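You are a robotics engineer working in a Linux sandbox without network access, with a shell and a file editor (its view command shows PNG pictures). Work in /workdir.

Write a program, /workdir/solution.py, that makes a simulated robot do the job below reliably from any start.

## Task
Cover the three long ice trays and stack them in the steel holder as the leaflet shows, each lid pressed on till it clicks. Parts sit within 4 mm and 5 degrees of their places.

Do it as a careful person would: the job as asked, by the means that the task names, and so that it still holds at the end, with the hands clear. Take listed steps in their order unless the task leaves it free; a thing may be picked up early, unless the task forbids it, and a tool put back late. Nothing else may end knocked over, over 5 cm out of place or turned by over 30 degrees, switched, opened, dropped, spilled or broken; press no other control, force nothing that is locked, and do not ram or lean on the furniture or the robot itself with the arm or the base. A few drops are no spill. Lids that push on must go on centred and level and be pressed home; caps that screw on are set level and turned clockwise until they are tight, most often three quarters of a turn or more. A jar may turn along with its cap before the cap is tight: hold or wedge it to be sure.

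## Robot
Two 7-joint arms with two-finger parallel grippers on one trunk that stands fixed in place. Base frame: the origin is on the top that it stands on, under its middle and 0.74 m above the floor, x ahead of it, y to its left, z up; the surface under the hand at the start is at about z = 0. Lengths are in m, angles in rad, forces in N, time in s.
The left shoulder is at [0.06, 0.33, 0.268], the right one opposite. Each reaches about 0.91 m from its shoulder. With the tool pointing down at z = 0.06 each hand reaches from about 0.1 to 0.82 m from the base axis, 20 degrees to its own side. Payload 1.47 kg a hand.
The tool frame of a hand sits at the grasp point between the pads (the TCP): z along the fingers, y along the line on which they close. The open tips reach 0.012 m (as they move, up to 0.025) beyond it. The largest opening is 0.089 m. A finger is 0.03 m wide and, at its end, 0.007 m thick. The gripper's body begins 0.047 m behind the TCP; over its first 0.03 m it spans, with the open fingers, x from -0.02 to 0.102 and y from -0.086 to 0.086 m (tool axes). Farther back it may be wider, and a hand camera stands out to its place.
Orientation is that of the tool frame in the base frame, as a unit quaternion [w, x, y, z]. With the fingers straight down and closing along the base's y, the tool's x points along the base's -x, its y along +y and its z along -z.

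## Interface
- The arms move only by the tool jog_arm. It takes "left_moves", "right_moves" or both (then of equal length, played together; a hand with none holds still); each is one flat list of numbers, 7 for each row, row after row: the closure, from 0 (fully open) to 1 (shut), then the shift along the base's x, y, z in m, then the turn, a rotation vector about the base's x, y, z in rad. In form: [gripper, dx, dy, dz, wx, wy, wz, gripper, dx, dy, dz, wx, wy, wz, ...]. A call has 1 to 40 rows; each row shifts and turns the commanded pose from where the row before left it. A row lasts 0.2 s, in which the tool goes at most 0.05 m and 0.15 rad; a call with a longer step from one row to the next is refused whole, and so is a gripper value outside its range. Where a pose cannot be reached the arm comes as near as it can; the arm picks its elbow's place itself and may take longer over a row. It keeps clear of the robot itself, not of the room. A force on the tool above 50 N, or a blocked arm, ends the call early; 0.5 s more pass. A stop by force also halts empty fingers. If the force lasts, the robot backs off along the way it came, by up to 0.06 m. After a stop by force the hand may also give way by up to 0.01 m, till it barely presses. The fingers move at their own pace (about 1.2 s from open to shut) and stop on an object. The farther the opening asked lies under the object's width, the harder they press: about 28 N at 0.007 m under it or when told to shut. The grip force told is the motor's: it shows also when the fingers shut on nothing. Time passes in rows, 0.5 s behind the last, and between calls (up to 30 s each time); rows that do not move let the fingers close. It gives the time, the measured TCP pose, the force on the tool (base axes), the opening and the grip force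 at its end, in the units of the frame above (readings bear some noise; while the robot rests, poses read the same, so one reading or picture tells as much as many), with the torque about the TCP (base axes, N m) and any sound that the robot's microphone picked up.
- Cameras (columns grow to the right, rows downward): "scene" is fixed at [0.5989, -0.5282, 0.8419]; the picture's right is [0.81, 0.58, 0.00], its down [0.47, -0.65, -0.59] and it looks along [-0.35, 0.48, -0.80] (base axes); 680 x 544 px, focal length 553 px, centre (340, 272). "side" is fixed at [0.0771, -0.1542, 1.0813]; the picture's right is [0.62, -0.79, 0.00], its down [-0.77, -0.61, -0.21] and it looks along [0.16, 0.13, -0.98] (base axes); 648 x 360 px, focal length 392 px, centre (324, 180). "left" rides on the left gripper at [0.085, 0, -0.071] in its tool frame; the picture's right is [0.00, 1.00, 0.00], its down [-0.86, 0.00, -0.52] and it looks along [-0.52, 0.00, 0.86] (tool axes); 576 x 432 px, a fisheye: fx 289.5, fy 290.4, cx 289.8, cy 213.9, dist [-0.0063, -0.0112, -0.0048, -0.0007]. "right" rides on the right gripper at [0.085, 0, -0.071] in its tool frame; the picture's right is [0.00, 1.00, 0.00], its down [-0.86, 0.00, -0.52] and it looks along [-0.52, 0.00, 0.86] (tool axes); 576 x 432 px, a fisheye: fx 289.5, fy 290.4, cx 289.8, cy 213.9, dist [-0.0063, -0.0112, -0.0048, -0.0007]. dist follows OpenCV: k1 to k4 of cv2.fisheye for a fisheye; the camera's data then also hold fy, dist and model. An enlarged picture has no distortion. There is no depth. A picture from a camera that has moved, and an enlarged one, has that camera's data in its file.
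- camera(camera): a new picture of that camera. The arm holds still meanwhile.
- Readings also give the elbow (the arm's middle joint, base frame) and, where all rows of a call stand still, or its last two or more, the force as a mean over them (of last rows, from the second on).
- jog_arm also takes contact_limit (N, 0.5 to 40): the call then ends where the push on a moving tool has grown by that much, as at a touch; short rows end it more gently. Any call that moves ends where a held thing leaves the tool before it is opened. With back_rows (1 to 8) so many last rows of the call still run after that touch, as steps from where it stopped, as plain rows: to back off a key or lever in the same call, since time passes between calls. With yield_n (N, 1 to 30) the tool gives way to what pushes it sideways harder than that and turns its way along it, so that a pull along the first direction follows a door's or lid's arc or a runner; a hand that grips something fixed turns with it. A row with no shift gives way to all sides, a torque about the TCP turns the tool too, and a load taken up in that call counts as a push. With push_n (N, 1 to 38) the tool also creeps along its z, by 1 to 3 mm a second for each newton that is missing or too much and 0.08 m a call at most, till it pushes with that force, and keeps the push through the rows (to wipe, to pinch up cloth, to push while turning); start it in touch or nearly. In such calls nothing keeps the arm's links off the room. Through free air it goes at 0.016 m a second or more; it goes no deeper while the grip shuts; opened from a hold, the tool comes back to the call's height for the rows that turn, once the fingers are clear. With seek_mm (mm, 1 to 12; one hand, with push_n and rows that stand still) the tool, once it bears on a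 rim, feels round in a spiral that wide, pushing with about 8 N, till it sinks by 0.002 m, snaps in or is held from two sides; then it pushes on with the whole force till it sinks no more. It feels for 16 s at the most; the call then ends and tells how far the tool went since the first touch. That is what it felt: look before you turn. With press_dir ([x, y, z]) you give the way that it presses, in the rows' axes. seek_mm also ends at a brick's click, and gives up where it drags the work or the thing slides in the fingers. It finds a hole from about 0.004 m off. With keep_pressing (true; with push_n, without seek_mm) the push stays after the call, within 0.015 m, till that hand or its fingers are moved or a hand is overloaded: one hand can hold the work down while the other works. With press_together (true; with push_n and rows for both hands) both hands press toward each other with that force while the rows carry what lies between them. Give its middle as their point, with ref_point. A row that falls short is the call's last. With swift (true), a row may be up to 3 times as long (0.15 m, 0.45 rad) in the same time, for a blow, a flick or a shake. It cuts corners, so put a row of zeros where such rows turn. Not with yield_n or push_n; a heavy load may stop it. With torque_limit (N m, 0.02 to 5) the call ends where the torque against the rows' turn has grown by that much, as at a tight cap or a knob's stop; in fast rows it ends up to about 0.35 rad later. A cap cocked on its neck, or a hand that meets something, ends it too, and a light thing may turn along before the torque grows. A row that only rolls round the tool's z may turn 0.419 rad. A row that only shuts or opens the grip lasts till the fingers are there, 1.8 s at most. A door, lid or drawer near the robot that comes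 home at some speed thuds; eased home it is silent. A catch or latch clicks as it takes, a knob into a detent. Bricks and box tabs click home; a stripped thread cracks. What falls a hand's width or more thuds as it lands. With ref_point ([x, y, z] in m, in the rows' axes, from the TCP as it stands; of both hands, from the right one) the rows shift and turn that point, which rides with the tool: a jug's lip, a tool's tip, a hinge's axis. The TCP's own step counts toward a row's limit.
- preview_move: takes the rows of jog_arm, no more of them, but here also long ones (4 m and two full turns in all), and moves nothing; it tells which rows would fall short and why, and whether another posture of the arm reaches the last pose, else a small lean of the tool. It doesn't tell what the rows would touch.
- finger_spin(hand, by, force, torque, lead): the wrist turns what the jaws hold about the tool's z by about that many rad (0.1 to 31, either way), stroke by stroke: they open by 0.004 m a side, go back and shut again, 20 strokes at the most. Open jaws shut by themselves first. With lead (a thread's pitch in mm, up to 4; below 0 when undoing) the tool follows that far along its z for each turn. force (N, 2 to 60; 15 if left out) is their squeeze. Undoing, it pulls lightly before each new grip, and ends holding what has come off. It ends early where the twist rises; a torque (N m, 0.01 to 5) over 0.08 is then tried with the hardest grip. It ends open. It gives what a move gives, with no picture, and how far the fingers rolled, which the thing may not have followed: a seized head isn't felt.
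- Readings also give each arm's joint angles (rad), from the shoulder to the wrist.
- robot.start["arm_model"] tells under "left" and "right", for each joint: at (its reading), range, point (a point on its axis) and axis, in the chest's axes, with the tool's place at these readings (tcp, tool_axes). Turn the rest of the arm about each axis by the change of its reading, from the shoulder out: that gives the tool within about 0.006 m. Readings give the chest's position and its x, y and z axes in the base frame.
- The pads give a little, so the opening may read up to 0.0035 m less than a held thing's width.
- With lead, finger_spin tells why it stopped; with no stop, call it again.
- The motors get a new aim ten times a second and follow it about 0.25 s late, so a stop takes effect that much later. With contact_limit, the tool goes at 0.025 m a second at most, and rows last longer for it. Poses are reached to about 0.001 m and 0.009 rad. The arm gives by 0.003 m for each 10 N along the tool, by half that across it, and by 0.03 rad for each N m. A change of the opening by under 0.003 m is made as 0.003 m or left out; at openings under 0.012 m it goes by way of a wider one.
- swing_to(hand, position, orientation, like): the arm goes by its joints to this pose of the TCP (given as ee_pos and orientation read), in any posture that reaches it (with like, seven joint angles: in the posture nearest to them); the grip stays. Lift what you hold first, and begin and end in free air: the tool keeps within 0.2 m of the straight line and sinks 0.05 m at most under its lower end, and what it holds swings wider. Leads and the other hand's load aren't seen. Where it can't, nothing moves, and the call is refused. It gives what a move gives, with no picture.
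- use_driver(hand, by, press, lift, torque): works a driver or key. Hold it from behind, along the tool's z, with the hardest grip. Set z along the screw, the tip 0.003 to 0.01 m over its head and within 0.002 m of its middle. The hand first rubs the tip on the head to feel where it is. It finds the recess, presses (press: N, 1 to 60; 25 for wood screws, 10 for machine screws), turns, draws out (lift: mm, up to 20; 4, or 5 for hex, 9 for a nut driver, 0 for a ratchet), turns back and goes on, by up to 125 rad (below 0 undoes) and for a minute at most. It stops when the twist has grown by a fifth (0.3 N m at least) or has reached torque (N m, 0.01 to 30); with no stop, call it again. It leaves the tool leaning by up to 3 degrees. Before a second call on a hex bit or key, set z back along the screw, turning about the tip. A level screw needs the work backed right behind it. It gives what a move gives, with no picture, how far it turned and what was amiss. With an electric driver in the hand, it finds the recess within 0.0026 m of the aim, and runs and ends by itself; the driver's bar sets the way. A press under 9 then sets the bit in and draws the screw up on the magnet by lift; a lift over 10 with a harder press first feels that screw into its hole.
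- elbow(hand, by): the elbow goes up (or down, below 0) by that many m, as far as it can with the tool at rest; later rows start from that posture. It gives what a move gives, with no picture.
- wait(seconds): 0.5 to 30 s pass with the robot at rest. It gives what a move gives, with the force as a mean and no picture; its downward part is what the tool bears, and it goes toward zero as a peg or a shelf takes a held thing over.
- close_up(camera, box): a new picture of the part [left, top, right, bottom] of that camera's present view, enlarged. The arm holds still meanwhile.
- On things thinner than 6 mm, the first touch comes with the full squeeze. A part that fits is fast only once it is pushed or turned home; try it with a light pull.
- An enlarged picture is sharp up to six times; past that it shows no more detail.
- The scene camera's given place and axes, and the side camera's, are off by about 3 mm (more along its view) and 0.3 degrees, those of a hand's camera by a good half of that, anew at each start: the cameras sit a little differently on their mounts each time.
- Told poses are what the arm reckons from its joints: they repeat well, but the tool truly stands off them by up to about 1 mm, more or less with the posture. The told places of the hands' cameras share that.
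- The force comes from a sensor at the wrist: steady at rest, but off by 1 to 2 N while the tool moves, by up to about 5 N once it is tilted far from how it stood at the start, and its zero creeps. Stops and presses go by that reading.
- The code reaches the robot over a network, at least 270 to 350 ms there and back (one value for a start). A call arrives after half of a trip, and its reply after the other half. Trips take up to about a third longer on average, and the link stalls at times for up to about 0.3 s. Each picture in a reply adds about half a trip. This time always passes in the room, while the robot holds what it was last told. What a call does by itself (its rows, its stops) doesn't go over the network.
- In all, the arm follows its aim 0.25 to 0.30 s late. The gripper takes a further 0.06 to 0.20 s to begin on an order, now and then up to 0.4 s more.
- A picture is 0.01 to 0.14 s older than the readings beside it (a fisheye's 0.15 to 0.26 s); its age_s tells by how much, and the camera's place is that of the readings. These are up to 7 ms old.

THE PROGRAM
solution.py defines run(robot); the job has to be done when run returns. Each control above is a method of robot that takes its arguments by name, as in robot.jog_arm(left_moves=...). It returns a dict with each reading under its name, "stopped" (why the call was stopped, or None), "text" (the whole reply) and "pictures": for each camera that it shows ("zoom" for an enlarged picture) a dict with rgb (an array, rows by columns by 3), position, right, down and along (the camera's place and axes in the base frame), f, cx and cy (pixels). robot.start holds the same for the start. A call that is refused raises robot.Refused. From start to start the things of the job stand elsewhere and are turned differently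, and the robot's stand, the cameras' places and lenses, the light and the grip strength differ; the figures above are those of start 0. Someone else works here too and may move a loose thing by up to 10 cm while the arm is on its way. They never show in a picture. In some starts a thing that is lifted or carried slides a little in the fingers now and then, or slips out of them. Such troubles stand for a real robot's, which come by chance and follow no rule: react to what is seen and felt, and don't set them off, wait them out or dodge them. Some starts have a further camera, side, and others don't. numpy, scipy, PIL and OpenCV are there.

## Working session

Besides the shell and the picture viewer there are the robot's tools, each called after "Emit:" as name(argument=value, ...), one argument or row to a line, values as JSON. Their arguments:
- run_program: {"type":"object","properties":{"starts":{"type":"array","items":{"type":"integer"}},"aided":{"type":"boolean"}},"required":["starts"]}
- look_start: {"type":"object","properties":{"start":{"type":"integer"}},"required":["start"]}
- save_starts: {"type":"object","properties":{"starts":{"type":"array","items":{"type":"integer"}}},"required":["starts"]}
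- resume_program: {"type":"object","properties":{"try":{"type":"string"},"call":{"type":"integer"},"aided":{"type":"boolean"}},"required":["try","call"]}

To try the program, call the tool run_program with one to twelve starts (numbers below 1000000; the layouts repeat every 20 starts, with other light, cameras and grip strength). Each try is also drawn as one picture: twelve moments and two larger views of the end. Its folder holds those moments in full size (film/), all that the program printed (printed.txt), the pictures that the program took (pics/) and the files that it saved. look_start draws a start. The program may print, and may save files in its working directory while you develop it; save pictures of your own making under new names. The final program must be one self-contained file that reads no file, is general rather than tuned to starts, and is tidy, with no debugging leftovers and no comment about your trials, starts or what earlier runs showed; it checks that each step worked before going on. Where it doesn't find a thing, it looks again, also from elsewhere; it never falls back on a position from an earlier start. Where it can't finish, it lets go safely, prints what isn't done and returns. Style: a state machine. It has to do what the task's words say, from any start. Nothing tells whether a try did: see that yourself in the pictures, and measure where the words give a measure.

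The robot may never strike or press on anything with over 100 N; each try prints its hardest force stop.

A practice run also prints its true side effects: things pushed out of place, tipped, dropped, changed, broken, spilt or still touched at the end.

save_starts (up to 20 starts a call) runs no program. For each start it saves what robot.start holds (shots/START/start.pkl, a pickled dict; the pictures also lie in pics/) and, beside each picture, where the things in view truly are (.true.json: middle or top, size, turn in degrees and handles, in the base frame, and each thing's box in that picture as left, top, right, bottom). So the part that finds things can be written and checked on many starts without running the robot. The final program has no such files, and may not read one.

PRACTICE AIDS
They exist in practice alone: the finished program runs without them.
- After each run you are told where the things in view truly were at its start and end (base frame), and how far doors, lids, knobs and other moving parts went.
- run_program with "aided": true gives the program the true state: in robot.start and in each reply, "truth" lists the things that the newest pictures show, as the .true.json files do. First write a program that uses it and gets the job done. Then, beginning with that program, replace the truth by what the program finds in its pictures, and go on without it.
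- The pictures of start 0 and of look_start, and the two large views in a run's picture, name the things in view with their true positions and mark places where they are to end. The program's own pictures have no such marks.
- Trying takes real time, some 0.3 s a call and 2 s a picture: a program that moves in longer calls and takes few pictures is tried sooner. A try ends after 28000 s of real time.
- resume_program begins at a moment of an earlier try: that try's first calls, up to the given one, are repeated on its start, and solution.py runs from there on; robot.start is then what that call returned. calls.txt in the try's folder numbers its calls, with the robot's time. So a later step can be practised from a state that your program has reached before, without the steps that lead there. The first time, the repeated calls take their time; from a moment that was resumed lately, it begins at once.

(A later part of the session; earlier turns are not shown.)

```bash
cd /workdir; python3 - <<'E'
import pickle
for s in (0,4,8,10,11,12,14,16):
    d=pickle.load(open(f'shots/{s}/start.pkl','rb'))
    print(s,d['left_orientation'],d['left_joint angles'][-1],d['right_ee_pos'],d['right_orientation'],d['right_joint angles'])
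E
mkdir -p src; cat > src/a_geometry.py <<'E'
"""Cover three ice trays and stack them in the steel holder, in the leaflet's order."""
import itertools
from dataclasses import dataclass
from enum import Enum, auto

import cv2
import numpy as np
from scipy import ndimage
from scipy.spatial.transform import Rotation

# ------------------------------------------------------------------ geometry
# A pose is a 4 x 4 matrix. A part's frame is at its middle, x along it and z up;
# the holder's frame is under its middle, on the table.


def shift(x=0.0, y=0.0, z=0.0):
    pose = np.eye(4)
    pose[:3, 3] = x, y, z
    return pose


def turn(x=0.0, y=0.0, z=0.0):
    pose = np.eye(4)
    pose[:3, :3] = Rotation.from_rotvec([x, y, z]).as_matrix()
    return pose


def flat(x, y, z, yaw):
    return shift(x, y, z) @ turn(z=yaw)


def inverse(pose):
    return np.linalg.inv(pose)


def apply(pose, points):
    return np.asarray(points) @ pose[:3, :3].T + pose[:3, 3]


def rotation_vector(pose):
    return Rotation.from_matrix(pose[:3, :3]).as_rotvec()


def yaw_of(pose):
    """Heading of a part, or of a hand, judged by its y axis."""
    return np.arctan2(-pose[0, 1], pose[1, 1])


def tilt_of(pose):
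    return np.arccos(np.clip(pose[2, 2], -1, 1))


def wrap(angle, period=2 * np.pi):
    return (angle + period / 2) % period - period / 2


def distance(a, b):
    return np.linalg.norm(a[:3, 3] - b[:3, 3])


def unit(vectors):
    return vectors / np.maximum(np.linalg.norm(vectors, axis=-1, keepdims=True), 1e-9)


HALF_TURN = turn(z=np.pi)
FINGERS_DOWN = turn(y=np.pi)
CORNERS = np.array(list(itertools.product((-1, 1), repeat=3)))


@dataclass
class Box:
    pose: np.ndarray
    half: np.ndarray

    @staticmethod
    def between(low, high):
        low, high = np.array(low), np.array(high)
        return Box(shift(*(low + high) / 2), np.abs(high - low) / 2)

    def corners(self):
        return apply(self.pose, CORNERS * self.half)

    def hides(self, eye, points):
        """Which of the points lie in or behind the box, seen from eye."""
        into = inverse(self.pose)
        start = apply(into, eye)
        rays = apply(into, points) - start + 1e-12
        a, b = (-self.half - start) / rays, (self.half - start) / rays
        enter, leave = np.minimum(a, b).max(-1), np.maximum(a, b).min(-1)
        return (enter < leave) & (enter < 1) & (leave > 0)


def placed(pose, boxes):
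    return [Box(pose @ box.pose, box.half) for box in boxes]


def clearance(boxes, others):
    """Least gap between two sets of boxes along their separating axes; below 0 they overlap."""
    if not boxes or not others:
        return np.inf
    pairs = list(itertools.product(boxes, others))
    poses = np.array([[a.pose, b.pose] for a, b in pairs])
    halves = np.array([[*a.half, *b.half] for a, b in pairs])
    own = poses[..., :3, :3].transpose(0, 1, 3, 2).reshape(-1, 6, 3)
    crossed = np.cross(own[:, :3, None], own[:, None, 3:]).reshape(-1, 9, 3)
    axes = np.concatenate([own, unit(crossed + 1e-7)], axis=1)
    apart = np.abs(np.einsum("pak,pk->pa", axes, poses[:, 0, :3, 3] - poses[:, 1, :3, 3]))
    spans = np.einsum("paj,pj->pa", np.abs(np.einsum("pak,pjk->paj", axes, own)), halves)
    return (apart - spans).max(1).min()


E
cat > src/b_shapes.py <<'E'
# ------------------------------------------------------------------ shapes

FULL_GAP = 0.089


def tip_reach(gap):
    """How far the fingertips reach beyond the TCP at this opening."""
    return np.interp(gap, [0.0, 0.022, 0.048, 0.065, 0.076, 0.089],
                     [0.0243, 0.0254, 0.0232, 0.0202, 0.0171, 0.0122])


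def hand_boxes(gap):
    """The hand in its tool frame: the two fingertips first, then all the rest."""
    tip, inner = tip_reach(gap), gap / 2
    sided = [((-0.0155, inner, tip - 0.012), (0.0155, inner + 0.007, tip)),
             ((-0.016, inner, tip - 0.052), (0.016, inner + 0.016, tip - 0.012)),
             ((-0.016, 0.02, -0.08), (0.016, inner + 0.032, tip - 0.05)),
             ((-0.01, 0.04, -0.08), (0.01, 0.058 + 0.32 * gap, tip - 0.062))]
    boxes = [Box.between(np.multiply(low, (1, side, 1)), np.multiply(high, (1, side, 1)))
             for low, high in sided for side in (1, -1)]
    return boxes + [Box.between((-0.03, -0.053, -0.066), (0.024, 0.053, -0.047)),
                    Box.between((-0.038, -0.053, -0.15), (0.036, 0.053, -0.066)),
                    Box.between((-0.055, -0.055, -0.26), (0.055, 0.055, -0.15)),
                    Box.between((-0.061, -0.02, -0.118), (-0.037, 0.02, -0.079)),
                    Box(shift(0.093, 0, -0.0815) @ turn(y=-0.543), np.full(3, 0.0125))]


E
cat > dev/e5.py <<'E'
import pickle
SH={'left':np.array([0.06,0.33]),'right':np.array([0.06,-0.33])}; SG={'left':1,'right':-1}
class D:
    def __init__(s,robot):
        s.r=robot; s.last=robot.start; s.g={'left':0.,'right':0.}; s.T={}; s.pics={}; s.note(robot.start,'start')
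    def note(s,r,what):
        cur={(t['name'][-12:],tuple(t['centre']),t['yaw'],t['tilt']) for t in r.get('truth',[])}
        s.truth=r.get('truth',[])
        new=[c for c in cur if not any(c[0]==o[0] and np.linalg.norm(np.subtract(c[1],o[1]))<0.003 for o in s.T)]
        if s.T:
            for c in new:
                h=min(SG,key=lambda h:np.linalg.norm(s.pose(h)[:3,3]-c[1]))
                print(s.last['time_s'],what,c,'rel',h,apply(inverse(s.pose(h)),c[1]).round(3),s.last[h+'_finger_gap'])
        for c in cur: s.T[c]=1
        if r.get('heard'): print('HEARD',what,r['heard'])
    def pose(s,h):
        q=s.last[h+'_orientation']; T=shift(*s.last[h+'_ee_pos']); T[:3,:3]=Rotation.from_quat([*q[1:],q[0]]).as_matrix(); return T
    def jog(s,h,rows,what='',**k):
        for i in range(0,len(rows),40):
            s.last=s.r.jog_arm(**{h+'_moves':[float(x) for r in rows[i:i+40] for x in r]},**k)
            s.note(s.last,what)
            if s.last['stopped']:
                if 'as much as' not in s.last['stopped']: print('STOP',what,s.last['stopped'])
                break
        return s.last
    def head(s,h,T,near=np.pi):
        w=apply(T,[0,0,-0.2])[:2]-SH[h]; az=np.arctan2(w[1],w[0])
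        return az+SG[h]*(near+wrap(SG[h]*(yaw_of(T)-az)-near))
    def goto(s,h,T,step=0.04,what='',**k):
        A=s.pose(h); y0=s.head(h,A,s.last[h+'_joint angles'][6]+2.9); y1=s.head(h,T,2.9)
        a=turn(z=-y0)@A; b=turn(z=-y1)@T; w=rotation_vector(b@inverse(a))
        n=int(max(1,np.ceil(distance(A,T)/step),np.ceil((abs(y1-y0)+np.linalg.norm(w))/0.14)))
        Rs=[turn(z=y0+(y1-y0)*t)@turn(*(w*t))@a for t in np.linspace(0,1,n+1)]
        d=(T[:3,3]-A[:3,3])/n
        r=s.jog(h,[[s.g[h],*d,*rotation_vector(q@inverse(p))] for p,q in zip(Rs,Rs[1:])],what,**k)
        if distance(s.pose(h),T)>0.004 and not k: print('short',what,distance(s.pose(h),T))
        return r
    def grip(s,h,gap):
        s.g[h]=1-gap/0.089; s.jog(h,[[s.g[h],0,0,0,0,0,0]]*2,'grip')
    def pic(s,h,name,X):
        c=s.r.start['pictures'][h]
        C=s.pose(h)@shift(0.085,0,-0.071); d=apply(inverse(C),X)
        x,y,z=d[:,1],d@[-0.856,0,-0.517],d@[-0.517,0,0.856]; r=np.hypot(x,y); m=c['f']*np.arctan2(r,z)/r
        u=np.stack([c['cx']+m*x,c['cy']+m*y],1); u=np.clip(u,0,[576,432])
        r=s.r.close_up(camera=h,box=[int(v) for v in (*u.min(0),*u.max(0))]); p=dict(r['pictures']['zoom'])
        s.note(r,name)
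        p.update(truth=r['truth'],tool=s.pose(h),gap=s.last[h+'_finger_gap'],hand=h); s.pics[name]=p
        return r['truth']
def campose(x,y,z,yaw,lean): return flat(x,y,z,yaw)@FINGERS_DOWN@turn(y=lean)@shift(-0.085,0,0.071)
def tpose(t): return flat(*t['centre'],np.radians(t['yaw']))
def ring(c,r): a=np.linspace(0,6.28,12); return np.array(c)+r*np.stack([np.cos(a),np.sin(a),0*a],1)
def run(robot):
    b=D(robot)
    try: main(b)
    finally: pickle.dump(b.pics,open('data.pkl','wb'))
def main(b):
    T0=b.r.start['truth']
    park={h:flat(0.3,SG[h]*0.42,0.28,SG[h]*1.57)@FINGERS_DOWN for h in SG}
    for h in SG: b.goto(h,park[h],what='park')
    for h in SG:
        for i,(x,y) in enumerate([(0.37,0.36),(0.28,0.2),(0.35,0.03)]):
            b.goto(h,campose(x,SG[h]*y,0.37,SG[h]*1.57,0.35),what='survey')
            b.pic(h,f'survey_{h}{i}',ring([0.33,SG[h]*(y+0.02),0],0.21))
        b.goto(h,park[h])
    def best(h,P,G):
        c=[P@G,P@HALF_TURN@G]
        def tw(T):
            w=T[:2,3]-SH[h]; return (SG[h]*(yaw_of(T)-np.arctan2(w[1],w[0])))%(2*np.pi)
        return min(c,key=lambda T:abs(tw(T)-2.3))
    def find(tr,name,near): 
        c=[t for t in tr if name in t['name']]
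        return min(c,key=lambda t:np.linalg.norm(np.subtract(t['centre'],near['centre']))) if c else near
    H=[t for t in T0 if 'holder' in t['name']][0]
    lids=sorted([t for t in T0 if 'milky' in t['name']],key=lambda t:t['tilt']+20*(t['centre'][0]<0.26))
    seq=[]
    for k,c in enumerate(['black','red','teal']):
        seq+=[(k,'left',c,[t for t in T0 if c in t['name']][0]),(k,'right','milky',lids[k])]
    ok=True
    for k,h,name,t in seq:
        tray=h=='left'; tag=f'{name}{k}'
        b.grip(h,0.074)
        area=lambda t,m:Box(tpose(t),np.array(t['size'])/2+[m,m,0]).corners()
        def safe(T):
            w=T[:2,3]-SH[h]; r=np.linalg.norm(w); T=T.copy(); T[:2,3]=SH[h]+w*max(1,0.2/r); return T
        b.goto(h,safe(best(h,tpose(t),campose(-0.03,0,0.21,0,0.2))),what='look')
        t=find(b.pic(h,'look_'+tag,area(t,0.03)),name,t)
        G=(shift(0,0,0.022)@FINGERS_DOWN@turn(y=-0.2)) if tray else shift(0.014,0,0.019)@FINGERS_DOWN
        b.goto(h,safe(shift(z=0.07)@best(h,tpose(t),G)),what='pre')
        t=find(b.pic(h,'pre_'+tag,area(t,0.01)),name,t)
        Tg=best(h,tpose(t),G)
        ok=ok and t['tilt']<3 and distance(safe(Tg),Tg)<0.018
        if ok:
            b.goto(h,shift(z=0.06)@Tg,what='pre2')
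            b.goto(h,Tg,step=0.02,what='down')
            b.grip(h,0 if tray else 0.047); print(tag,'gripped',b.last[h+'_finger_gap'],b.last[h+'_grasp_force'],b.last[h+'_ft_force'])
            U=Tg.copy(); U[2,3]=0.2
            b.goto(h,U,step=0.025,what='lift')
            P=tpose(H); P[2,3]=0.028+0.0425*k+(0 if tray else 0.0187)
            Tp=best(h,P,G); U=Tp.copy(); U[2,3]=0.2
            held=lambda:Box(b.pose(h)@inverse(G),np.array(t['size'])/2+[0.008,0.008,0]).corners()
            side=U@shift(y=0.09*(1 if (U[:2,1]@[-1,SG[h]])>0 else -1))
            b.goto(h,side,what='carry')
            b.pic(h,'held_'+tag,held())
            H=find(b.pic(h,'holder_'+tag,area(H,0.005)),'holder',H)
            P[:2,3]=H['centre'][:2]; P[:3,:3]=tpose(H)[:3,:3]; Tp=best(h,P,G); U=Tp.copy(); U[2,3]=0.2
            b.goto(h,U,what='over'); b.goto(h,U)
            tr=b.pic(h,'over_'+tag,held())
            want=(b.pose(h)@inverse(G))[:3,3]
            t=find(tr,name,{'centre':want})
            if np.linalg.norm(t['centre']-want)>0.004: print('SLIPPED',t); return
            b.goto(h,shift(z=-0.006)@Tp,step=0.004,what='insert',contact_limit=5)
            e=b.pose(h)[2,3]-Tp[2,3]; print(tag,'touch',round(e,4),b.last[h+'_ft_force'],b.last[h+'_wrist_torque'],b.last[h+'_finger_gap'],b.last[h+'_grasp_force'])
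            if not tray and e<0.012:
                for F in (5,10,14,18,22,26,30,35):
                    r=b.jog(h,[[b.g[h],0,0,0,0,0,0]]*4,'press',push_n=F); e=b.pose(h)[2,3]-Tp[2,3]
                    print('  press',F,round(e,4),r[h+'_ft_force'],r[h+'_finger_gap'],r[h+'_grasp_force'])
                    if r.get('heard') or e<-0.004: break
            b.grip(h,0.074); b.goto(h,U,what='up')
            b.pic(h,'placed_'+tag,area(H,0.005))
        else:
            U=b.pose(h); U[2,3]=0.22; b.goto(h,U)
        b.goto(h,park[h],what='park')
E
cat src/a_geometry.py src/b_shapes.py dev/e5.py > solution.py; python3 -c "
from solution import *
T=campose(0,0,0,0,0.35); print(T.round(2), T[:3,:3]@[-0.517,0,0.856])"
```

```text
0 [0.0, -0.001, 1.0, 0.0] -2.471 [0.3401, -0.1947, 0.3688] [0.0, 0.0, 1.0, 0.0] [1.105, -0.635, -0.436, 2.135, -0.253, 1.595, -2.403]
4 [0.001, -0.001, 1.0, 0.001] -2.436 [0.3686, -0.2803, 0.3406] [0.0, 0.0, 1.0, 0.001] [1.25, -0.838, -0.688, 2.197, -0.492, 1.644, -2.433]
8 [0.0, 0.0, 1.0, 0.0] -2.461 [0.4189, -0.4447, 0.2849] [0.0, 0.001, 1.0, 0.0] [-1.098, -0.452, 0.658, 2.213, 0.281, 1.306, 2.578]
10 [0.0, 0.0, 1.0, 0.0] -2.393 [0.3803, -0.3161, 0.2917] [0.0, 0.0, 1.0, 0.0] [1.094, -0.824, -0.744, 2.323, -0.522, 1.501, -2.566]
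11 [0.001, -0.001, 1.0, -0.001] -2.449 [0.4445, -0.4361, 0.3226] [0.0, -0.001, 1.0, 0.0] [-1.203, -0.407, 0.768, 2.042, 0.283, 1.407, 2.615]
12 [0.001, 0.0, 1.0, -0.001] -2.456 [0.4662, -0.4206, 0.2942] [0.0, -0.001, 1.0, 0.0] [-1.126, -0.318, 0.794, 2.07, 0.232, 1.306, 2.721]
14 [0.001, -0.001, 1.0, 0.0] -2.45 [0.4572, -0.4271, 0.334] [-0.001, -0.002, 1.0, 0.0] [-1.154, -0.349, 0.764, 1.977, 0.241, 1.428, 2.684]
16 [0.0, 0.0, 1.0, 0.0] -2.286 [0.1973, -0.7064, 0.3016] [0.0, 0.0, 1.0, 0.0] [-1.267, -0.267, 0.04, 2.105, 0.01, 1.304, 1.911]
[[-0.94  0.   -0.34  0.06]
 [ 0.    1.    0.    0.  ]
 [ 0.34  0.   -0.94 -0.1 ]
 [ 0.    0.    0.    1.  ]] [ 0.19213517  0.         -0.98138121]
```

Emit:
run_program(
  starts=[28,26],
  aided=true,
)

```text
start 28: the program ran to its end; ended at 82 s after 51 calls; force stops 0; side effects: none; picture: runs/006_start28/film.png
truly, at the start (base frame, m): steel freezer holder middle [0.353, -0.082, 0.065], turned 30.0 degrees; long black ice tray middle [0.329, 0.246, 0.028], turned -103.0 degrees; long red ice tray middle [0.41, 0.228, 0.028], turned -103.0 degrees; long teal ice tray middle [0.248, 0.264, 0.028], turned -103.0 degrees; long milky lid middle [0.246, -0.318, 0.022], turned -107.0 degrees; long milky lid middle [0.325, -0.342, 0.022], turned -107.0 degrees; long milky lid middle [0.405, -0.366, 0.022], turned -107.0 degrees; blue lid board middle [0.325, -0.342, 0.008], turned -107.0 degrees; ice tray leaflet middle [0.611, -0.124, 0.133], turned -92.0 degrees; blue tray board middle [0.329, 0.246, 0.006], turned -103.0 degrees
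truly, at the end (base frame, m): steel freezer holder middle [0.353, -0.082, 0.065], turned 30.0 degrees; long black ice tray middle [0.353, -0.081, 0.028], turned -150.0 degrees; long red ice tray middle [0.41, 0.228, 0.028], turned -103.0 degrees; long teal ice tray middle [0.248, 0.264, 0.028], turned -103.0 degrees; long milky lid middle [0.246, -0.318, 0.022], turned -107.0 degrees; long milky lid middle [0.323, -0.342, 0.022], turned -107.0 degrees; long milky lid middle [0.405, -0.366, 0.022], turned -107.0 degrees; ice tray leaflet middle [0.611, -0.124, 0.133], turned -92.0 degrees; blue lid board middle [0.325, -0.342, 0.008], turned -107.0 degrees; blue tray board middle [0.329, 0.246, 0.006], turned -103.0 degrees
black0 gripped 0.0465 26.8 [0.4, 0.1, 0.4]
41.6 lift ('ack ice tray', (0.329, 0.246, 0.179), -103.0, 0) rel left [0.004 0.    0.021] 0.0465
43.9 carry ('ack ice tray', (0.308, -0.004, 0.178), -150.0, 0) rel left [0.004 0.    0.021] 0.0465
46.2 over ('ack ice tray', (0.354, -0.082, 0.18), -149.0, 0) rel left [0.004 0.    0.021] 0.0465
55.3 insert ('ack ice tray', (0.353, -0.082, 0.052), -149.0, 0) rel left [ 0.004 -0.     0.022] 0.0465
black0 touch 0.024 [-0.8, -0.6, -2.1] [-0.01, 0.01, 0.0] 0.0465 26.8
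57.1 grip ('ack ice tray', (0.353, -0.081, 0.028), -150.0, 0) rel left [0.008 0.001 0.046] 0.0741
milky0 gripped 0.0476 0.8 [0.1, 0.1, 0.6]
SLIPPED {'name': 'long milky lid', 'centre': [0.246, -0.318, 0.022], 'size': [0.177, 0.053, 0.013], 'yaw': -107.0, 'tilt': 0, 'foot_top_z': [0.015, 0.028]}

start 26: the program ran to its end; ended at 49 s after 31 calls; force stops 0; side effects: stack black is still touched; picture: runs/006_start26/film.png
truly, at the start (base frame, m): steel freezer holder middle [0.376, 0.046, 0.065], turned -12.0 degrees; long black ice tray middle [0.307, 0.32, 0.028], turned -114.0 degrees; long red ice tray middle [0.382, 0.286, 0.028], turned -114.0 degrees; long teal ice tray middle [0.231, 0.355, 0.028], turned -114.0 degrees; long milky lid middle [0.266, -0.291, 0.022], turned -78.0 degrees; long milky lid middle [0.347, -0.286, 0.022], turned 98.0 degrees; long milky lid middle [0.436, -0.27, 0.022], turned 92.0 degrees; blue lid board middle [0.347, -0.274, 0.008], turned -78.0 degrees; ice tray leaflet middle [0.619, 0.025, 0.133], turned -92.0 degrees; blue tray board middle [0.307, 0.32, 0.006], turned -114.0 degrees
truly, at the end (base frame, m): steel freezer holder middle [0.376, 0.046, 0.065], turned -12.0 degrees; long black ice tray middle [0.377, 0.046, 0.17], turned -12.0 degrees; long red ice tray middle [0.382, 0.286, 0.028], turned -114.0 degrees; long teal ice tray middle [0.231, 0.355, 0.028], turned -114.0 degrees; long milky lid middle [0.266, -0.291, 0.022], turned -78.0 degrees; long milky lid middle [0.347, -0.286, 0.022], turned 98.0 degrees; long milky lid middle [0.436, -0.27, 0.022], turned 92.0 degrees; ice tray leaflet middle [0.619, 0.025, 0.133], turned -92.0 degrees; blue lid board middle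 [0.347, -0.274, 0.008], turned -78.0 degrees; blue tray board middle [0.307, 0.32, 0.006], turned -114.0 degrees
black0 gripped 0.0464 26.0 [-1.3, 2.5, 1.8]
41.5 lift ('ack ice tray', (0.306, 0.319, 0.17), -114.0, 1) rel left [ 0.007 -0.     0.029] 0.0464
45.0 carry ('ack ice tray', (0.396, 0.134, 0.171), -12.0, 2) rel left [0.006 0.    0.028] 0.0464
47.7 over ('ack ice tray', (0.376, 0.045, 0.171), -12.0, 1) rel left [0.006 0.    0.029] 0.0464
SLIPPED {'name': 'long black ice tray', 'centre': [0.377, 0.046, 0.17], 'size': [0.172, 0.048, 0.04], 'yaw': -12.0, 'tilt': 1, 'foot_top_z': [0.148, 0.192]}
```

```bash
cd /workdir; sed -n '1,/^def main/p' dev/e5.py > dev/dlib.py; cat > dev/e6.py <<'E'
    h='right'; T0=b.r.start['truth']
    t=[t for t in T0 if 'milky' in t['name']][1]
    Tg=tpose(t)@FINGERS_DOWN; 
    b.grip(h,0.07)
    b.goto(h,shift(z=0.1)@Tg)
    for gap in (0.05,0.047,0.044,0.041,0.038,0.035,0.031,0.028,0.025):
        G=shift(z=tip_reach(gap)-0.0065)@Tg
        b.goto(h,G,step=0.02)
        b.grip(h,gap); r=b.r.wait(seconds=1); print('GAP',gap,r[h+'_finger_gap'],r[h+'_grasp_force'],r[h+'_ft_force'],[(t['centre'],t['size']) for t in r['truth'] if 'milky' in t['name']][1])
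        b.goto(h,shift(z=0.02)@G,step=0.01)
        r=b.r.wait(seconds=1); print('   up',r[h+'_finger_gap'],r[h+'_grasp_force'],r[h+'_ft_force'],[(t['centre'],t['tilt']) for t in r['truth'] if 'milky' in t['name']][1])
        b.pic(h,f'g{gap}',Box(shift(z=0.02)@tpose(t),np.array([0.1,0.04,0.01])).corners())
        b.goto(h,G,step=0.01); b.grip(h,0.07)
E
cat src/a_geometry.py src/b_shapes.py dev/dlib.py dev/e6.py > solution.py
```

```text
(no output)
```

Emit:
run_program(
  starts=[28],
  aided=true,
)

```text
start 28: the program ran to its end; ended at 121 s after 74 calls; force stops 1, the hardest at 50 N; side effects: none; picture: runs/007_start28/film.png
truly, at the start (base frame, m): steel freezer holder middle [0.353, -0.082, 0.065], turned 30.0 degrees; long black ice tray middle [0.329, 0.246, 0.028], turned -103.0 degrees; long red ice tray middle [0.41, 0.228, 0.028], turned -103.0 degrees; long teal ice tray middle [0.248, 0.264, 0.028], turned -103.0 degrees; long milky lid middle [0.246, -0.318, 0.022], turned -107.0 degrees; long milky lid middle [0.325, -0.342, 0.022], turned -107.0 degrees; long milky lid middle [0.405, -0.366, 0.022], turned -107.0 degrees; blue lid board middle [0.325, -0.342, 0.008], turned -107.0 degrees; ice tray leaflet middle [0.611, -0.124, 0.133], turned -92.0 degrees; blue tray board middle [0.329, 0.246, 0.006], turned -103.0 degrees
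truly, at the end (base frame, m): steel freezer holder middle [0.353, -0.082, 0.065], turned 30.0 degrees; long black ice tray middle [0.329, 0.246, 0.028], turned -103.0 degrees; long red ice tray middle [0.41, 0.228, 0.028], turned -103.0 degrees; long teal ice tray middle [0.248, 0.264, 0.028], turned -103.0 degrees; long milky lid middle [0.246, -0.318, 0.022], turned -107.0 degrees; long milky lid middle [0.347, -0.349, 0.022], turned -107.0 degrees; long milky lid middle [0.404, -0.365, 0.022], turned -107.0 degrees; blue lid board middle [0.325, -0.341, 0.008], turned -107.0 degrees; ice tray leaflet middle [0.611, -0.124, 0.133], turned -92.0 degrees; blue tray board middle [0.329, 0.246, 0.006], turned -103.0 degrees
1  0.026] 0.0524
short  0.005544354028351314
18.2 grip ('ng milky lid', (0.338, -0.347, 0.021), -107.0, 1) rel right [-0.002  0.014  0.024] 0.0699
short  0.006017046789830195
GAP 0.047 0.0492 8.8 [5.7, -2.4, 16.4] ([0.337, -0.347, 0.019], [0.177, 0.053, 0.013])
STOP  stopped in row 3 (right hand): the held thing left the tool; the commanded pose is now the measured one
short  0.011965376579380644
   up 0.0467 0.6 [0.2, -0.1, 3.1] ([0.337, -0.347, 0.021], 0)
short  0.005200688393214257
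30.4 grip ('ng milky lid', (0.341, -0.347, 0.022), -107.0, 3) rel right [0.001 0.012 0.022] 0.0699
GAP 0.044 0.0467 7.0 [5.6, -7.0, 22.0] ([0.339, -0.347, 0.019], [0.177, 0.053, 0.013])
short  0.014576955551009116
   up 0.0444 0.7 [0.2, -0.4, 3.1] ([0.339, -0.347, 0.021], 0)
GAP 0.041 0.0432 6.0 [5.9, -3.7, 20.2] ([0.338, -0.346, 0.019], [0.177, 0.053, 0.013])
short  0.014143986950782474
   up 0.0407 0.1 [0.7, -0.8, 3.2] ([0.338, -0.346, 0.021], 0)
GAP 0.038 0.04 6.7 [2.5, -4.0, 24.8] ([0.338, -0.346, 0.019], [0.177, 0.053, 0.013])
STOP  stopped in row 2 (right hand): the held thing left the tool; the commanded pose is now the measured one
short  0.012470419437482677
   up 0.0373 0.3 [0.0, -0.4, 1.6] ([0.338, -0.346, 0.022], 0)
short  0.005528163503006798
STOP grip stopped in row 2 (right hand): the held thing left the tool; the commanded pose is now the measured one
GAP 0.035 0.0347 0.8 [-2.0, -0.3, 6.2] ([0.342, -0.347, 0.02], [0.177, 0.053, 0.013])
   up 0.0345 0.0 [-0.2, 0.3, -0.3] ([0.342, -0.347, 0.022], 0)
short  0.0077839578621675285
STOP grip stopped in row 2 (right hand): the held thing left the tool; the commanded pose is now the measured one
GAP 0.031 0.0283 2.2 [-3.6, -0.1, 7.3] ([0.342, -0.347, 0.02], [0.177, 0.053, 0.013])
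   up 0.0308 0.1 [0.1, 0.2, -0.1] ([0.342, -0.347, 0.022], 0)
short  0.008486275031209242
GAP 0.028 0.0292 6.9 [2.9, -2.5, 30.7] ([0.342, -0.347, 0.019], [0.177, 0.053, 0.013])
STOP  stopped in row 2 (right hand): the held thing left the tool; the commanded pose is now the measured one
short  0.01323590910896672
   up 0.0269 0.1 [-0.2, -0.4, 2.4] ([0.341, -0.347, 0.021], 0)
short  0.0044449692326595375
STOP grip stopped in row 1 (right hand): the force on the tool passed its limit at 50 N (the readings are from after the stop); the commanded pose is now the measured one
GAP 0.025 0.0253 1.2 [-3.7, 0.6, 6.4] ([0.346, -0.349, 0.02], [0.177, 0.053, 0.013])
   up 0.0248 0.0 [0.0, 0.3, -0.1] ([0.346, -0.349, 0.022], 0)
short  0.008778985802242548
```

```bash
cd /workdir; grep -E 'GAP|up' runs/007_start28/printed.txt
```

```text
GAP 0.05 0.0488 0.2 [0.1, 0.2, -0.4] ([0.325, -0.342, 0.022], [0.177, 0.053, 0.013])
   up 0.0483 0.1 [0.0, 0.1, -0.1] ([0.325, -0.343, 0.022], 0)
GAP 0.047 0.0492 8.8 [5.7, -2.4, 16.4] ([0.337, -0.347, 0.019], [0.177, 0.053, 0.013])
   up 0.0467 0.6 [0.2, -0.1, 3.1] ([0.337, -0.347, 0.021], 0)
GAP 0.044 0.0467 7.0 [5.6, -7.0, 22.0] ([0.339, -0.347, 0.019], [0.177, 0.053, 0.013])
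   up 0.0444 0.7 [0.2, -0.4, 3.1] ([0.339, -0.347, 0.021], 0)
GAP 0.041 0.0432 6.0 [5.9, -3.7, 20.2] ([0.338, -0.346, 0.019], [0.177, 0.053, 0.013])
   up 0.0407 0.1 [0.7, -0.8, 3.2] ([0.338, -0.346, 0.021], 0)
GAP 0.038 0.04 6.7 [2.5, -4.0, 24.8] ([0.338, -0.346, 0.019], [0.177, 0.053, 0.013])
   up 0.0373 0.3 [0.0, -0.4, 1.6] ([0.338, -0.346, 0.022], 0)
GAP 0.035 0.0347 0.8 [-2.0, -0.3, 6.2] ([0.342, -0.347, 0.02], [0.177, 0.053, 0.013])
   up 0.0345 0.0 [-0.2, 0.3, -0.3] ([0.342, -0.347, 0.022], 0)
GAP 0.031 0.0283 2.2 [-3.6, -0.1, 7.3] ([0.342, -0.347, 0.02], [0.177, 0.053, 0.013])
   up 0.0308 0.1 [0.1, 0.2, -0.1] ([0.342, -0.347, 0.022], 0)
GAP 0.028 0.0292 6.9 [2.9, -2.5, 30.7] ([0.342, -0.347, 0.019], [0.177, 0.053, 0.013])
   up 0.0269 0.1 [-0.2, -0.4, 2.4] ([0.341, -0.347, 0.021], 0)
GAP 0.025 0.0253 1.2 [-3.7, 0.6, 6.4] ([0.346, -0.349, 0.02], [0.177, 0.053, 0.013])
   up 0.0248 0.0 [0.0, 0.3, -0.1] ([0.346, -0.349, 0.022], 0)
```

```bash
cd /workdir; cat > dev/e6.py <<'E'
    h='right'; T0=b.r.start['truth']
    b.note=lambda r,w:None
    L=lambda r:[t for t in r['truth'] if 'milky' in t['name']][1]
    for gap in (0.024,0.028,0.031,0.035,0.038,0.041,0.044):
        t=L(b.last); Tg=tpose(t)@FINGERS_DOWN
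        b.grip(h,0.074)
        b.goto(h,shift(z=0.05)@Tg)
        G=shift(z=tip_reach(gap)-0.0085)@Tg
        b.goto(h,G,step=0.02)
        b.grip(h,gap); r=b.r.wait(seconds=1); print('GAP',gap,r[h+'_finger_gap'],r[h+'_grasp_force'],r[h+'_ft_force'],end='')
        b.goto(h,shift(z=0.02)@G,step=0.01)
        r=b.r.wait(seconds=3); print('   up',r[h+'_finger_gap'],r[h+'_grasp_force'],apply(inverse(b.pose(h)),L(r)['centre']).round(3),L(r)['tilt'])
        b.pic(h,f'g{gap}',Box(shift(z=0.02)@tpose(t),np.array([0.1,0.04,0.01])).corners())
        if L(r)['centre'][2]>0.035: b.goto(h,G,step=0.01)
        b.grip(h,0.074)
E
cat src/a_geometry.py src/b_shapes.py dev/dlib.py dev/e6.py > solution.py
```

```text
(no output)
```

Emit:
run_program(
  starts=[28],
  aided=true,
)

```text
start 28: the program ran to its end; ended at 114 s after 69 calls; force stops 0; side effects: none; picture: runs/008_start28/film.png
truly, at the start (base frame, m): steel freezer holder middle [0.353, -0.082, 0.065], turned 30.0 degrees; long black ice tray middle [0.329, 0.246, 0.028], turned -103.0 degrees; long red ice tray middle [0.41, 0.228, 0.028], turned -103.0 degrees; long teal ice tray middle [0.248, 0.264, 0.028], turned -103.0 degrees; long milky lid middle [0.246, -0.318, 0.022], turned -107.0 degrees; long milky lid middle [0.325, -0.342, 0.022], turned -107.0 degrees; long milky lid middle [0.405, -0.366, 0.022], turned -107.0 degrees; blue lid board middle [0.325, -0.342, 0.008], turned -107.0 degrees; ice tray leaflet middle [0.611, -0.124, 0.133], turned -92.0 degrees; blue tray board middle [0.329, 0.246, 0.006], turned -103.0 degrees
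truly, at the end (base frame, m): steel freezer holder middle [0.353, -0.082, 0.065], turned 30.0 degrees; long black ice tray middle [0.329, 0.246, 0.028], turned -103.0 degrees; long red ice tray middle [0.41, 0.228, 0.028], turned -103.0 degrees; long teal ice tray middle [0.248, 0.264, 0.028], turned -103.0 degrees; long milky lid middle [0.246, -0.318, 0.022], turned -107.0 degrees; long milky lid middle [0.324, -0.343, 0.022], turned -107.0 degrees; long milky lid middle [0.405, -0.366, 0.022], turned -107.0 degrees; blue lid board middle [0.325, -0.342, 0.008], turned -107.0 degrees; ice tray leaflet middle [0.611, -0.124, 0.133], turned -92.0 degrees; blue tray board middle [0.329, 0.246, 0.006], turned -103.0 degrees
GAP 0.024 0.0276 14.8 [-2.8, -0.7, 8.0]   up 0.0276 15.4 [-0.001 -0.     0.019] 0
GAP 0.028 0.0304 7.9 [-0.4, -0.3, 1.1]   up 0.0304 8.0 [-0.    -0.     0.018] 0
GAP 0.031 0.032 6.1 [-0.8, 0.0, 1.6]   up 0.032 5.3 [0.    0.    0.018] 0
STOP grip stopped in row 2 (right hand): the held thing left the tool; the commanded pose is now the measured one
GAP 0.035 0.0352 4.2 [-0.1, 0.4, 0.8]   up 0.0347 3.8 [ 0.001 -0.     0.017] 0
GAP 0.038 0.0389 3.4 [-0.8, 0.2, 2.5]   up 0.0389 2.0 [-0.    -0.     0.018] 0
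GAP 0.041 0.0416 1.7 [0.6, -0.2, 2.2]   up 0.0412 1.5 [ 0.    -0.     0.017] 0
GAP 0.044 0.0439 1.0 [0.1, 0.2, 1.3]   up 0.0437 0.0 [-0.     0.     0.035] 0
```

```bash
cd /workdir; sed -i -e 's/FINGERS_DOWN@turn(y=-0.2)/FINGERS_DOWN@turn(y=0.2)/' -e 's/0 if tray else 0.047/0 if tray else 0.03/' -e 's/shift(0.014,0,0.019)/shift(0.014,0,0.02)/' -e 's/campose(-0.03,0,0.21,0,0.2)/campose(-0.03,0,0.21,0,0.35)/' dev/e5.py
python3 - <<'E'
s=open('/workdir/dev/e5.py').read()
s=s.replace("if np.linalg.norm(t['centre']-want)>0.004: print('SLIPPED',t); return","""if np.linalg.norm(t['centre']-want)>0.003: print('SLIPPED',tag,(t['centre']-want).round(3),t['tilt'],b.last[h+'_finger_gap'])
            if np.linalg.norm(t['centre']-want)>0.025:
                ok=False; b.goto(h,park[h]); continue
            Tp=shift(*(want-t['centre']))@Tp; U=Tp.copy(); U[2,3]=0.2; b.goto(h,U)""")
s=s.replace("        if ok:\n","        if not ok: print('skip',tag)\n        if ok:\n")
s=s.replace("    finally: pickle","    finally:\n        print(' '*3000)\n        pickle")
open('/workdir/dev/e5.py','w').write(s)
E
cat src/a_geometry.py src/b_shapes.py dev/e5.py > solution.py
```

```text
(no output)
```

Emit:
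run_program(
  starts=[20,21,22,23,24,25,26,27,28,29],
  aided=true,
)

```text
start 20: the program ran to its end; ended at 229 s after 135 calls; force stops 0; side effects: none; picture: runs/009_start20/film.png
truly, at the start (base frame, m): steel freezer holder middle [0.349, 0.049, 0.065], turned 84.0 degrees; long black ice tray middle [0.333, 0.313, 0.028], turned -94.0 degrees; long red ice tray middle [0.415, 0.307, 0.028], turned -94.0 degrees; long teal ice tray middle [0.25, 0.318, 0.028], turned -94.0 degrees; long milky lid middle [0.224, -0.212, 0.015], turned 92.0 degrees; long milky lid middle [0.353, -0.271, 0.022], turned -79.0 degrees; long milky lid middle [0.435, -0.256, 0.022], turned -79.0 degrees; ice tray leaflet middle [0.62, 0.007, 0.133], turned -89.0 degrees; blue lid board middle [0.353, -0.271, 0.008], turned -79.0 degrees; blue tray board middle [0.333, 0.313, 0.006], turned -94.0 degrees
truly, at the end (base frame, m): steel freezer holder middle [0.349, 0.049, 0.065], turned 84.0 degrees; long black ice tray middle [0.35, 0.049, 0.028], turned -96.0 degrees; long red ice tray middle [0.35, 0.049, 0.071], turned -96.0 degrees; long teal ice tray middle [0.349, 0.049, 0.113], turned -96.0 degrees; long milky lid middle [0.224, -0.213, 0.015], turned 92.0 degrees; long milky lid middle [0.35, 0.049, 0.047], turned -96.0 degrees; long milky lid middle [0.35, 0.049, 0.089], turned -96.0 degrees; blue tray board middle [0.333, 0.313, 0.006], turned -94.0 degrees; blue lid board middle [0.353, -0.271, 0.008], turned -79.0 degrees

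start 21: the program ran to its end; ended at 215 s after 122 calls; force stops 0; side effects: none; picture: runs/009_start21/film.png
truly, at the start (base frame, m): steel freezer holder middle [0.323, 0.096, 0.065], turned -95.0 degrees; long black ice tray middle [0.264, 0.381, 0.028], turned -97.0 degrees; long red ice tray middle [0.346, 0.371, 0.028], turned -97.0 degrees; long teal ice tray middle [0.181, 0.39, 0.028], turned -97.0 degrees; long milky lid middle [0.175, -0.121, 0.014], turned 54.0 degrees; long milky lid middle [0.294, -0.21, 0.022], turned -98.0 degrees; long milky lid middle [0.376, -0.221, 0.022], turned -98.0 degrees; ice tray leaflet middle [0.565, 0.105, 0.133], turned -89.0 degrees; blue lid board middle [0.294, -0.21, 0.008], turned -98.0 degrees; blue tray board middle [0.264, 0.381, 0.006], turned -97.0 degrees
truly, at the end (base frame, m): steel freezer holder middle [0.323, 0.096, 0.065], turned -95.0 degrees; long black ice tray middle [0.323, 0.096, 0.028], turned -95.0 degrees; long red ice tray middle [0.323, 0.097, 0.071], turned -95.0 degrees; long teal ice tray middle [0.181, 0.39, 0.028], turned -97.0 degrees; long milky lid middle [0.176, -0.121, 0.014], turned 55.0 degrees; long milky lid middle [0.323, 0.096, 0.047], turned -95.0 degrees; long milky lid middle [0.323, 0.097, 0.089], turned -95.0 degrees; blue tray board middle [0.264, 0.381, 0.006], turned -97.0 degrees; blue lid board middle [0.294, -0.21, 0.008], turned -98.0 degrees

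start 22: the program ran to its end; ended at 119 s after 72 calls; force stops 0; side effects: none; picture: runs/009_start22/film.png
truly, at the start (base frame, m): steel freezer holder middle [0.377, -0.014, 0.065], turned 38.0 degrees; long black ice tray middle [0.364, 0.247, 0.028], turned -95.0 degrees; long red ice tray middle [0.447, 0.24, 0.028], turned -95.0 degrees; long teal ice tray middle [0.282, 0.255, 0.028], turned -95.0 degrees; long milky lid middle [0.231, -0.253, 0.02], turned -60.0 degrees; long milky lid middle [0.347, -0.331, 0.02], turned 95.0 degrees; long milky lid middle [0.446, -0.221, 0.019], turned 104.0 degrees; blue tray board middle [0.364, 0.247, 0.006], turned -95.0 degrees; blue lid board middle [0.338, -0.294, 0.008], turned -88.0 degrees; ice tray leaflet middle [0.615, -0.02, 0.133], turned -90.0 degrees
truly, at the end (base frame, m): steel freezer holder middle [0.377, -0.014, 0.065], turned 38.0 degrees; long black ice tray middle [0.376, -0.013, 0.028], turned -142.0 degrees; long red ice tray middle [0.447, 0.24, 0.028], turned -95.0 degrees; long teal ice tray middle [0.282, 0.255, 0.028], turned -95.0 degrees; long milky lid middle [0.231, -0.253, 0.02], turned -60.0 degrees; long milky lid middle [0.347, -0.331, 0.02], turned 95.0 degrees; long milky lid middle [0.446, -0.221, 0.019], turned 104.0 degrees; blue lid board middle [0.338, -0.294, 0.008], turned -88.0 degrees; blue tray board middle [0.364, 0.247, 0.006], turned -95.0 degrees

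start 23: the program ran to its end; ended at 184 s after 106 calls; force stops 0; side effects: none; picture: runs/009_start23/film.png
truly, at the start (base frame, m): steel freezer holder middle [0.327, 0.034, 0.065], turned -41.0 degrees; long black ice tray middle [0.307, 0.314, 0.028], turned -103.0 degrees; long red ice tray middle [0.388, 0.295, 0.028], turned -103.0 degrees; long teal ice tray middle [0.227, 0.333, 0.028], turned -103.0 degrees; long milky lid middle [0.228, -0.231, 0.019], turned 117.0 degrees; long milky lid middle [0.357, -0.247, 0.022], turned -87.0 degrees; long milky lid middle [0.446, -0.179, 0.019], turned 87.0 degrees; blue lid board middle [0.357, -0.247, 0.008], turned -87.0 degrees; ice tray leaflet middle [0.609, 0.023, 0.133], turned -92.0 degrees; blue tray board middle [0.307, 0.314, 0.006], turned -103.0 degrees
truly, at the end (base frame, m): steel freezer holder middle [0.327, 0.034, 0.065], turned -41.0 degrees; long black ice tray middle [0.328, 0.034, 0.028], turned -41.0 degrees; long red ice tray middle [0.328, 0.034, 0.071], turned -41.0 degrees; long teal ice tray middle [0.227, 0.333, 0.028], turned -103.0 degrees; long milky lid middle [0.228, -0.231, 0.018], turned 116.0 degrees; long milky lid middle [0.328, 0.034, 0.047], turned -41.0 degrees; long milky lid middle [0.446, -0.179, 0.019], turned 87.0 degrees; blue tray board middle [0.308, 0.314, 0.006], turned -103.0 degrees; blue lid board middle [0.357, -0.247, 0.008], turned -87.0 degrees

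start 24: the program ran to its end; ended at 238 s after 136 calls; force stops 0; side effects: none; picture: runs/009_start24/film.png
truly, at the start (base frame, m): steel freezer holder middle [0.308, -0.026, 0.065], turned 168.0 degrees; long black ice tray middle [0.333, 0.236, 0.028], turned -101.0 degrees; long red ice tray middle [0.415, 0.221, 0.028], turned -101.0 degrees; long teal ice tray middle [0.252, 0.252, 0.028], turned -101.0 degrees; long milky lid middle [0.227, -0.259, 0.019], turned -111.0 degrees; long milky lid middle [0.34, -0.318, 0.022], turned -88.0 degrees; long milky lid middle [0.423, -0.314, 0.022], turned -88.0 degrees; blue lid board middle [0.34, -0.318, 0.008], turned -88.0 degrees; ice tray leaflet middle [0.614, -0.097, 0.133], turned -93.0 degrees; blue tray board middle [0.333, 0.236, 0.006], turned -101.0 degrees
truly, at the end (base frame, m): steel freezer holder middle [0.308, -0.027, 0.065], turned 168.0 degrees; long black ice tray middle [0.308, -0.026, 0.028], turned 168.0 degrees; long red ice tray middle [0.309, -0.026, 0.071], turned 168.0 degrees; long teal ice tray middle [0.308, -0.027, 0.113], turned 168.0 degrees; long milky lid middle [0.227, -0.259, 0.019], turned -111.0 degrees; long milky lid middle [0.308, -0.026, 0.047], turned -12.0 degrees; long milky lid middle [0.309, -0.026, 0.089], turned -12.0 degrees; blue lid board middle [0.34, -0.318, 0.008], turned -88.0 degrees; blue tray board middle [0.333, 0.236, 0.006], turned -101.0 degrees

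start 25: the program ran to its end; ended at 241 s after 136 calls; force stops 0; side effects: none; picture: runs/009_start25/film.png
truly, at the start (base frame, m): steel freezer holder middle [0.278, 0.051, 0.065], turned 111.0 degrees; long black ice tray middle [0.348, 0.339, 0.028], turned -76.0 degrees; long red ice tray middle [0.428, 0.359, 0.028], turned -76.0 degrees; long teal ice tray middle [0.267, 0.319, 0.028], turned -76.0 degrees; long milky lid middle [0.217, -0.254, 0.017], turned 26.0 degrees; long milky lid middle [0.351, -0.255, 0.022], turned -101.0 degrees; long milky lid middle [0.433, -0.271, 0.022], turned -101.0 degrees; blue lid board middle [0.351, -0.255, 0.008], turned -101.0 degrees; blue tray board middle [0.348, 0.339, 0.006], turned -76.0 degrees; ice tray leaflet middle [0.623, 0.03, 0.133], turned -90.0 degrees
truly, at the end (base frame, m): steel freezer holder middle [0.278, 0.051, 0.065], turned 111.0 degrees; long black ice tray middle [0.278, 0.052, 0.028], turned -69.0 degrees; long red ice tray middle [0.279, 0.052, 0.071], turned -69.0 degrees; long teal ice tray middle [0.279, 0.051, 0.113], turned -69.0 degrees; long milky lid middle [0.217, -0.254, 0.017], turned 26.0 degrees; long milky lid middle [0.278, 0.052, 0.047], turned -69.0 degrees; long milky lid middle [0.279, 0.052, 0.089], turned -69.0 degrees; blue tray board middle [0.348, 0.339, 0.006], turned -76.0 degrees; blue lid board middle [0.351, -0.255, 0.008], turned -101.0 degrees

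start 26: the program ran to its end; ended at 207 s after 121 calls; force stops 0; side effects: none; picture: runs/009_start26/film.png
truly, at the start (base frame, m): steel freezer holder middle [0.376, 0.046, 0.065], turned -12.0 degrees; long black ice tray middle [0.307, 0.32, 0.028], turned -114.0 degrees; long red ice tray middle [0.382, 0.286, 0.028], turned -114.0 degrees; long teal ice tray middle [0.231, 0.355, 0.028], turned -114.0 degrees; long milky lid middle [0.266, -0.291, 0.022], turned -78.0 degrees; long milky lid middle [0.347, -0.286, 0.022], turned 98.0 degrees; long milky lid middle [0.436, -0.27, 0.022], turned 92.0 degrees; blue lid board middle [0.347, -0.274, 0.008], turned -78.0 degrees; ice tray leaflet middle [0.619, 0.025, 0.133], turned -92.0 degrees; blue tray board middle [0.307, 0.32, 0.006], turned -114.0 degrees
truly, at the end (base frame, m): steel freezer holder middle [0.376, 0.046, 0.065], turned -12.0 degrees; long black ice tray middle [0.377, 0.046, 0.028], turned -12.0 degrees; long red ice tray middle [0.377, 0.046, 0.071], turned -12.0 degrees; long teal ice tray middle [0.231, 0.355, 0.028], turned -114.0 degrees; long milky lid middle [0.377, 0.046, 0.047], turned -12.0 degrees; long milky lid middle [0.377, 0.046, 0.089], turned 168.0 degrees; long milky lid middle [0.436, -0.27, 0.022], turned 92.0 degrees; blue tray board middle [0.307, 0.32, 0.006], turned -114.0 degrees; blue lid board middle [0.347, -0.274, 0.008], turned -78.0 degrees

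start 27: the program ran to its end; ended at 172 s after 105 calls; force stops 0; side effects: none; picture: runs/009_start27/film.png
truly, at the start (base frame, m): steel freezer holder middle [0.319, 0.085, 0.065], turned -138.0 degrees; long black ice tray middle [0.373, 0.396, 0.028], turned -91.0 degrees; long red ice tray middle [0.456, 0.395, 0.028], turned -91.0 degrees; long teal ice tray middle [0.29, 0.397, 0.028], turned -91.0 degrees; long milky lid middle [0.233, -0.249, 0.022], turned -82.0 degrees; long milky lid middle [0.315, -0.237, 0.022], turned -82.0 degrees; long milky lid middle [0.431, -0.285, 0.016], turned 94.0 degrees; ice tray leaflet middle [0.615, 0.038, 0.133], turned -89.0 degrees; blue lid board middle [0.315, -0.237, 0.008], turned -82.0 degrees; blue tray board middle [0.373, 0.396, 0.006], turned -91.0 degrees
truly, at the end (base frame, m): steel freezer holder middle [0.319, 0.085, 0.065], turned -138.0 degrees; long black ice tray middle [0.319, 0.085, 0.028], turned -138.0 degrees; long red ice tray middle [0.319, 0.085, 0.071], turned -138.0 degrees; long teal ice tray middle [0.29, 0.397, 0.028], turned -91.0 degrees; long milky lid middle [0.233, -0.249, 0.022], turned -82.0 degrees; long milky lid middle [0.319, 0.085, 0.047], turned -138.0 degrees; long milky lid middle [0.432, -0.285, 0.016], turned 94.0 degrees; blue tray board middle [0.373, 0.396, 0.006], turned -91.0 degrees; blue lid board middle [0.315, -0.237, 0.008], turned -82.0 degrees

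start 28: the program ran to its end; ended at 223 s after 138 calls; force stops 0; side effects: none; picture: runs/009_start28/film.png
truly, at the start (base frame, m): steel freezer holder middle [0.353, -0.082, 0.065], turned 30.0 degrees; long black ice tray middle [0.329, 0.246, 0.028], turned -103.0 degrees; long red ice tray middle [0.41, 0.228, 0.028], turned -103.0 degrees; long teal ice tray middle [0.248, 0.264, 0.028], turned -103.0 degrees; long milky lid middle [0.246, -0.318, 0.022], turned -107.0 degrees; long milky lid middle [0.325, -0.342, 0.022], turned -107.0 degrees; long milky lid middle [0.405, -0.366, 0.022], turned -107.0 degrees; blue lid board middle [0.325, -0.342, 0.008], turned -107.0 degrees; ice tray leaflet middle [0.611, -0.124, 0.133], turned -92.0 degrees; blue tray board middle [0.329, 0.246, 0.006], turned -103.0 degrees
truly, at the end (base frame, m): steel freezer holder middle [0.353, -0.081, 0.065], turned 30.0 degrees; long black ice tray middle [0.353, -0.081, 0.028], turned -151.0 degrees; long red ice tray middle [0.353, -0.081, 0.071], turned -150.0 degrees; long teal ice tray middle [0.353, -0.081, 0.113], turned -150.0 degrees; long milky lid middle [0.246, -0.318, 0.022], turned -107.0 degrees; long milky lid middle [0.353, -0.081, 0.047], turned -151.0 degrees; long milky lid middle [0.353, -0.081, 0.089], turned -150.0 degrees; blue lid board middle [0.325, -0.342, 0.008], turned -107.0 degrees; blue tray board middle [0.329, 0.246, 0.006], turned -103.0 degrees

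start 29: the program ran to its end; ended at 177 s after 104 calls; force stops 1, the hardest at 50 N; side effects: none; picture: runs/009_start29/film.png
truly, at the start (base frame, m): steel freezer holder middle [0.36, 0.051, 0.065], turned 174.0 degrees; long black ice tray middle [0.314, 0.273, 0.028], turned -90.0 degrees; long red ice tray middle [0.397, 0.272, 0.028], turned -90.0 degrees; long teal ice tray middle [0.231, 0.273, 0.028], turned -90.0 degrees; long milky lid middle [0.266, -0.31, 0.019], turned -92.0 degrees; long milky lid middle [0.375, -0.199, 0.017], turned 84.0 degrees; long milky lid middle [0.456, -0.323, 0.022], turned -92.0 degrees; blue lid board middle [0.373, -0.32, 0.008], turned -92.0 degrees; ice tray leaflet middle [0.624, -0.048, 0.133], turned -90.0 degrees; blue tray board middle [0.314, 0.273, 0.006], turned -90.0 degrees
truly, at the end (base frame, m): steel freezer holder middle [0.36, 0.051, 0.065], turned 174.0 degrees; long black ice tray middle [0.36, 0.052, 0.028], turned -6.0 degrees; long red ice tray middle [0.36, 0.051, 0.071], turned -6.0 degrees; long teal ice tray middle [0.231, 0.273, 0.028], turned -90.0 degrees; long milky lid middle [0.266, -0.31, 0.019], turned -92.0 degrees; long milky lid middle [0.375, -0.199, 0.017], turned 84.0 degrees; long milky lid middle [0.36, 0.052, 0.047], turned -6.0 degrees; blue lid board middle [0.373, -0.32, 0.008], turned -92.0 degrees; blue tray board middle [0.314, 0.273, 0.006], turned -90.0 degrees
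```

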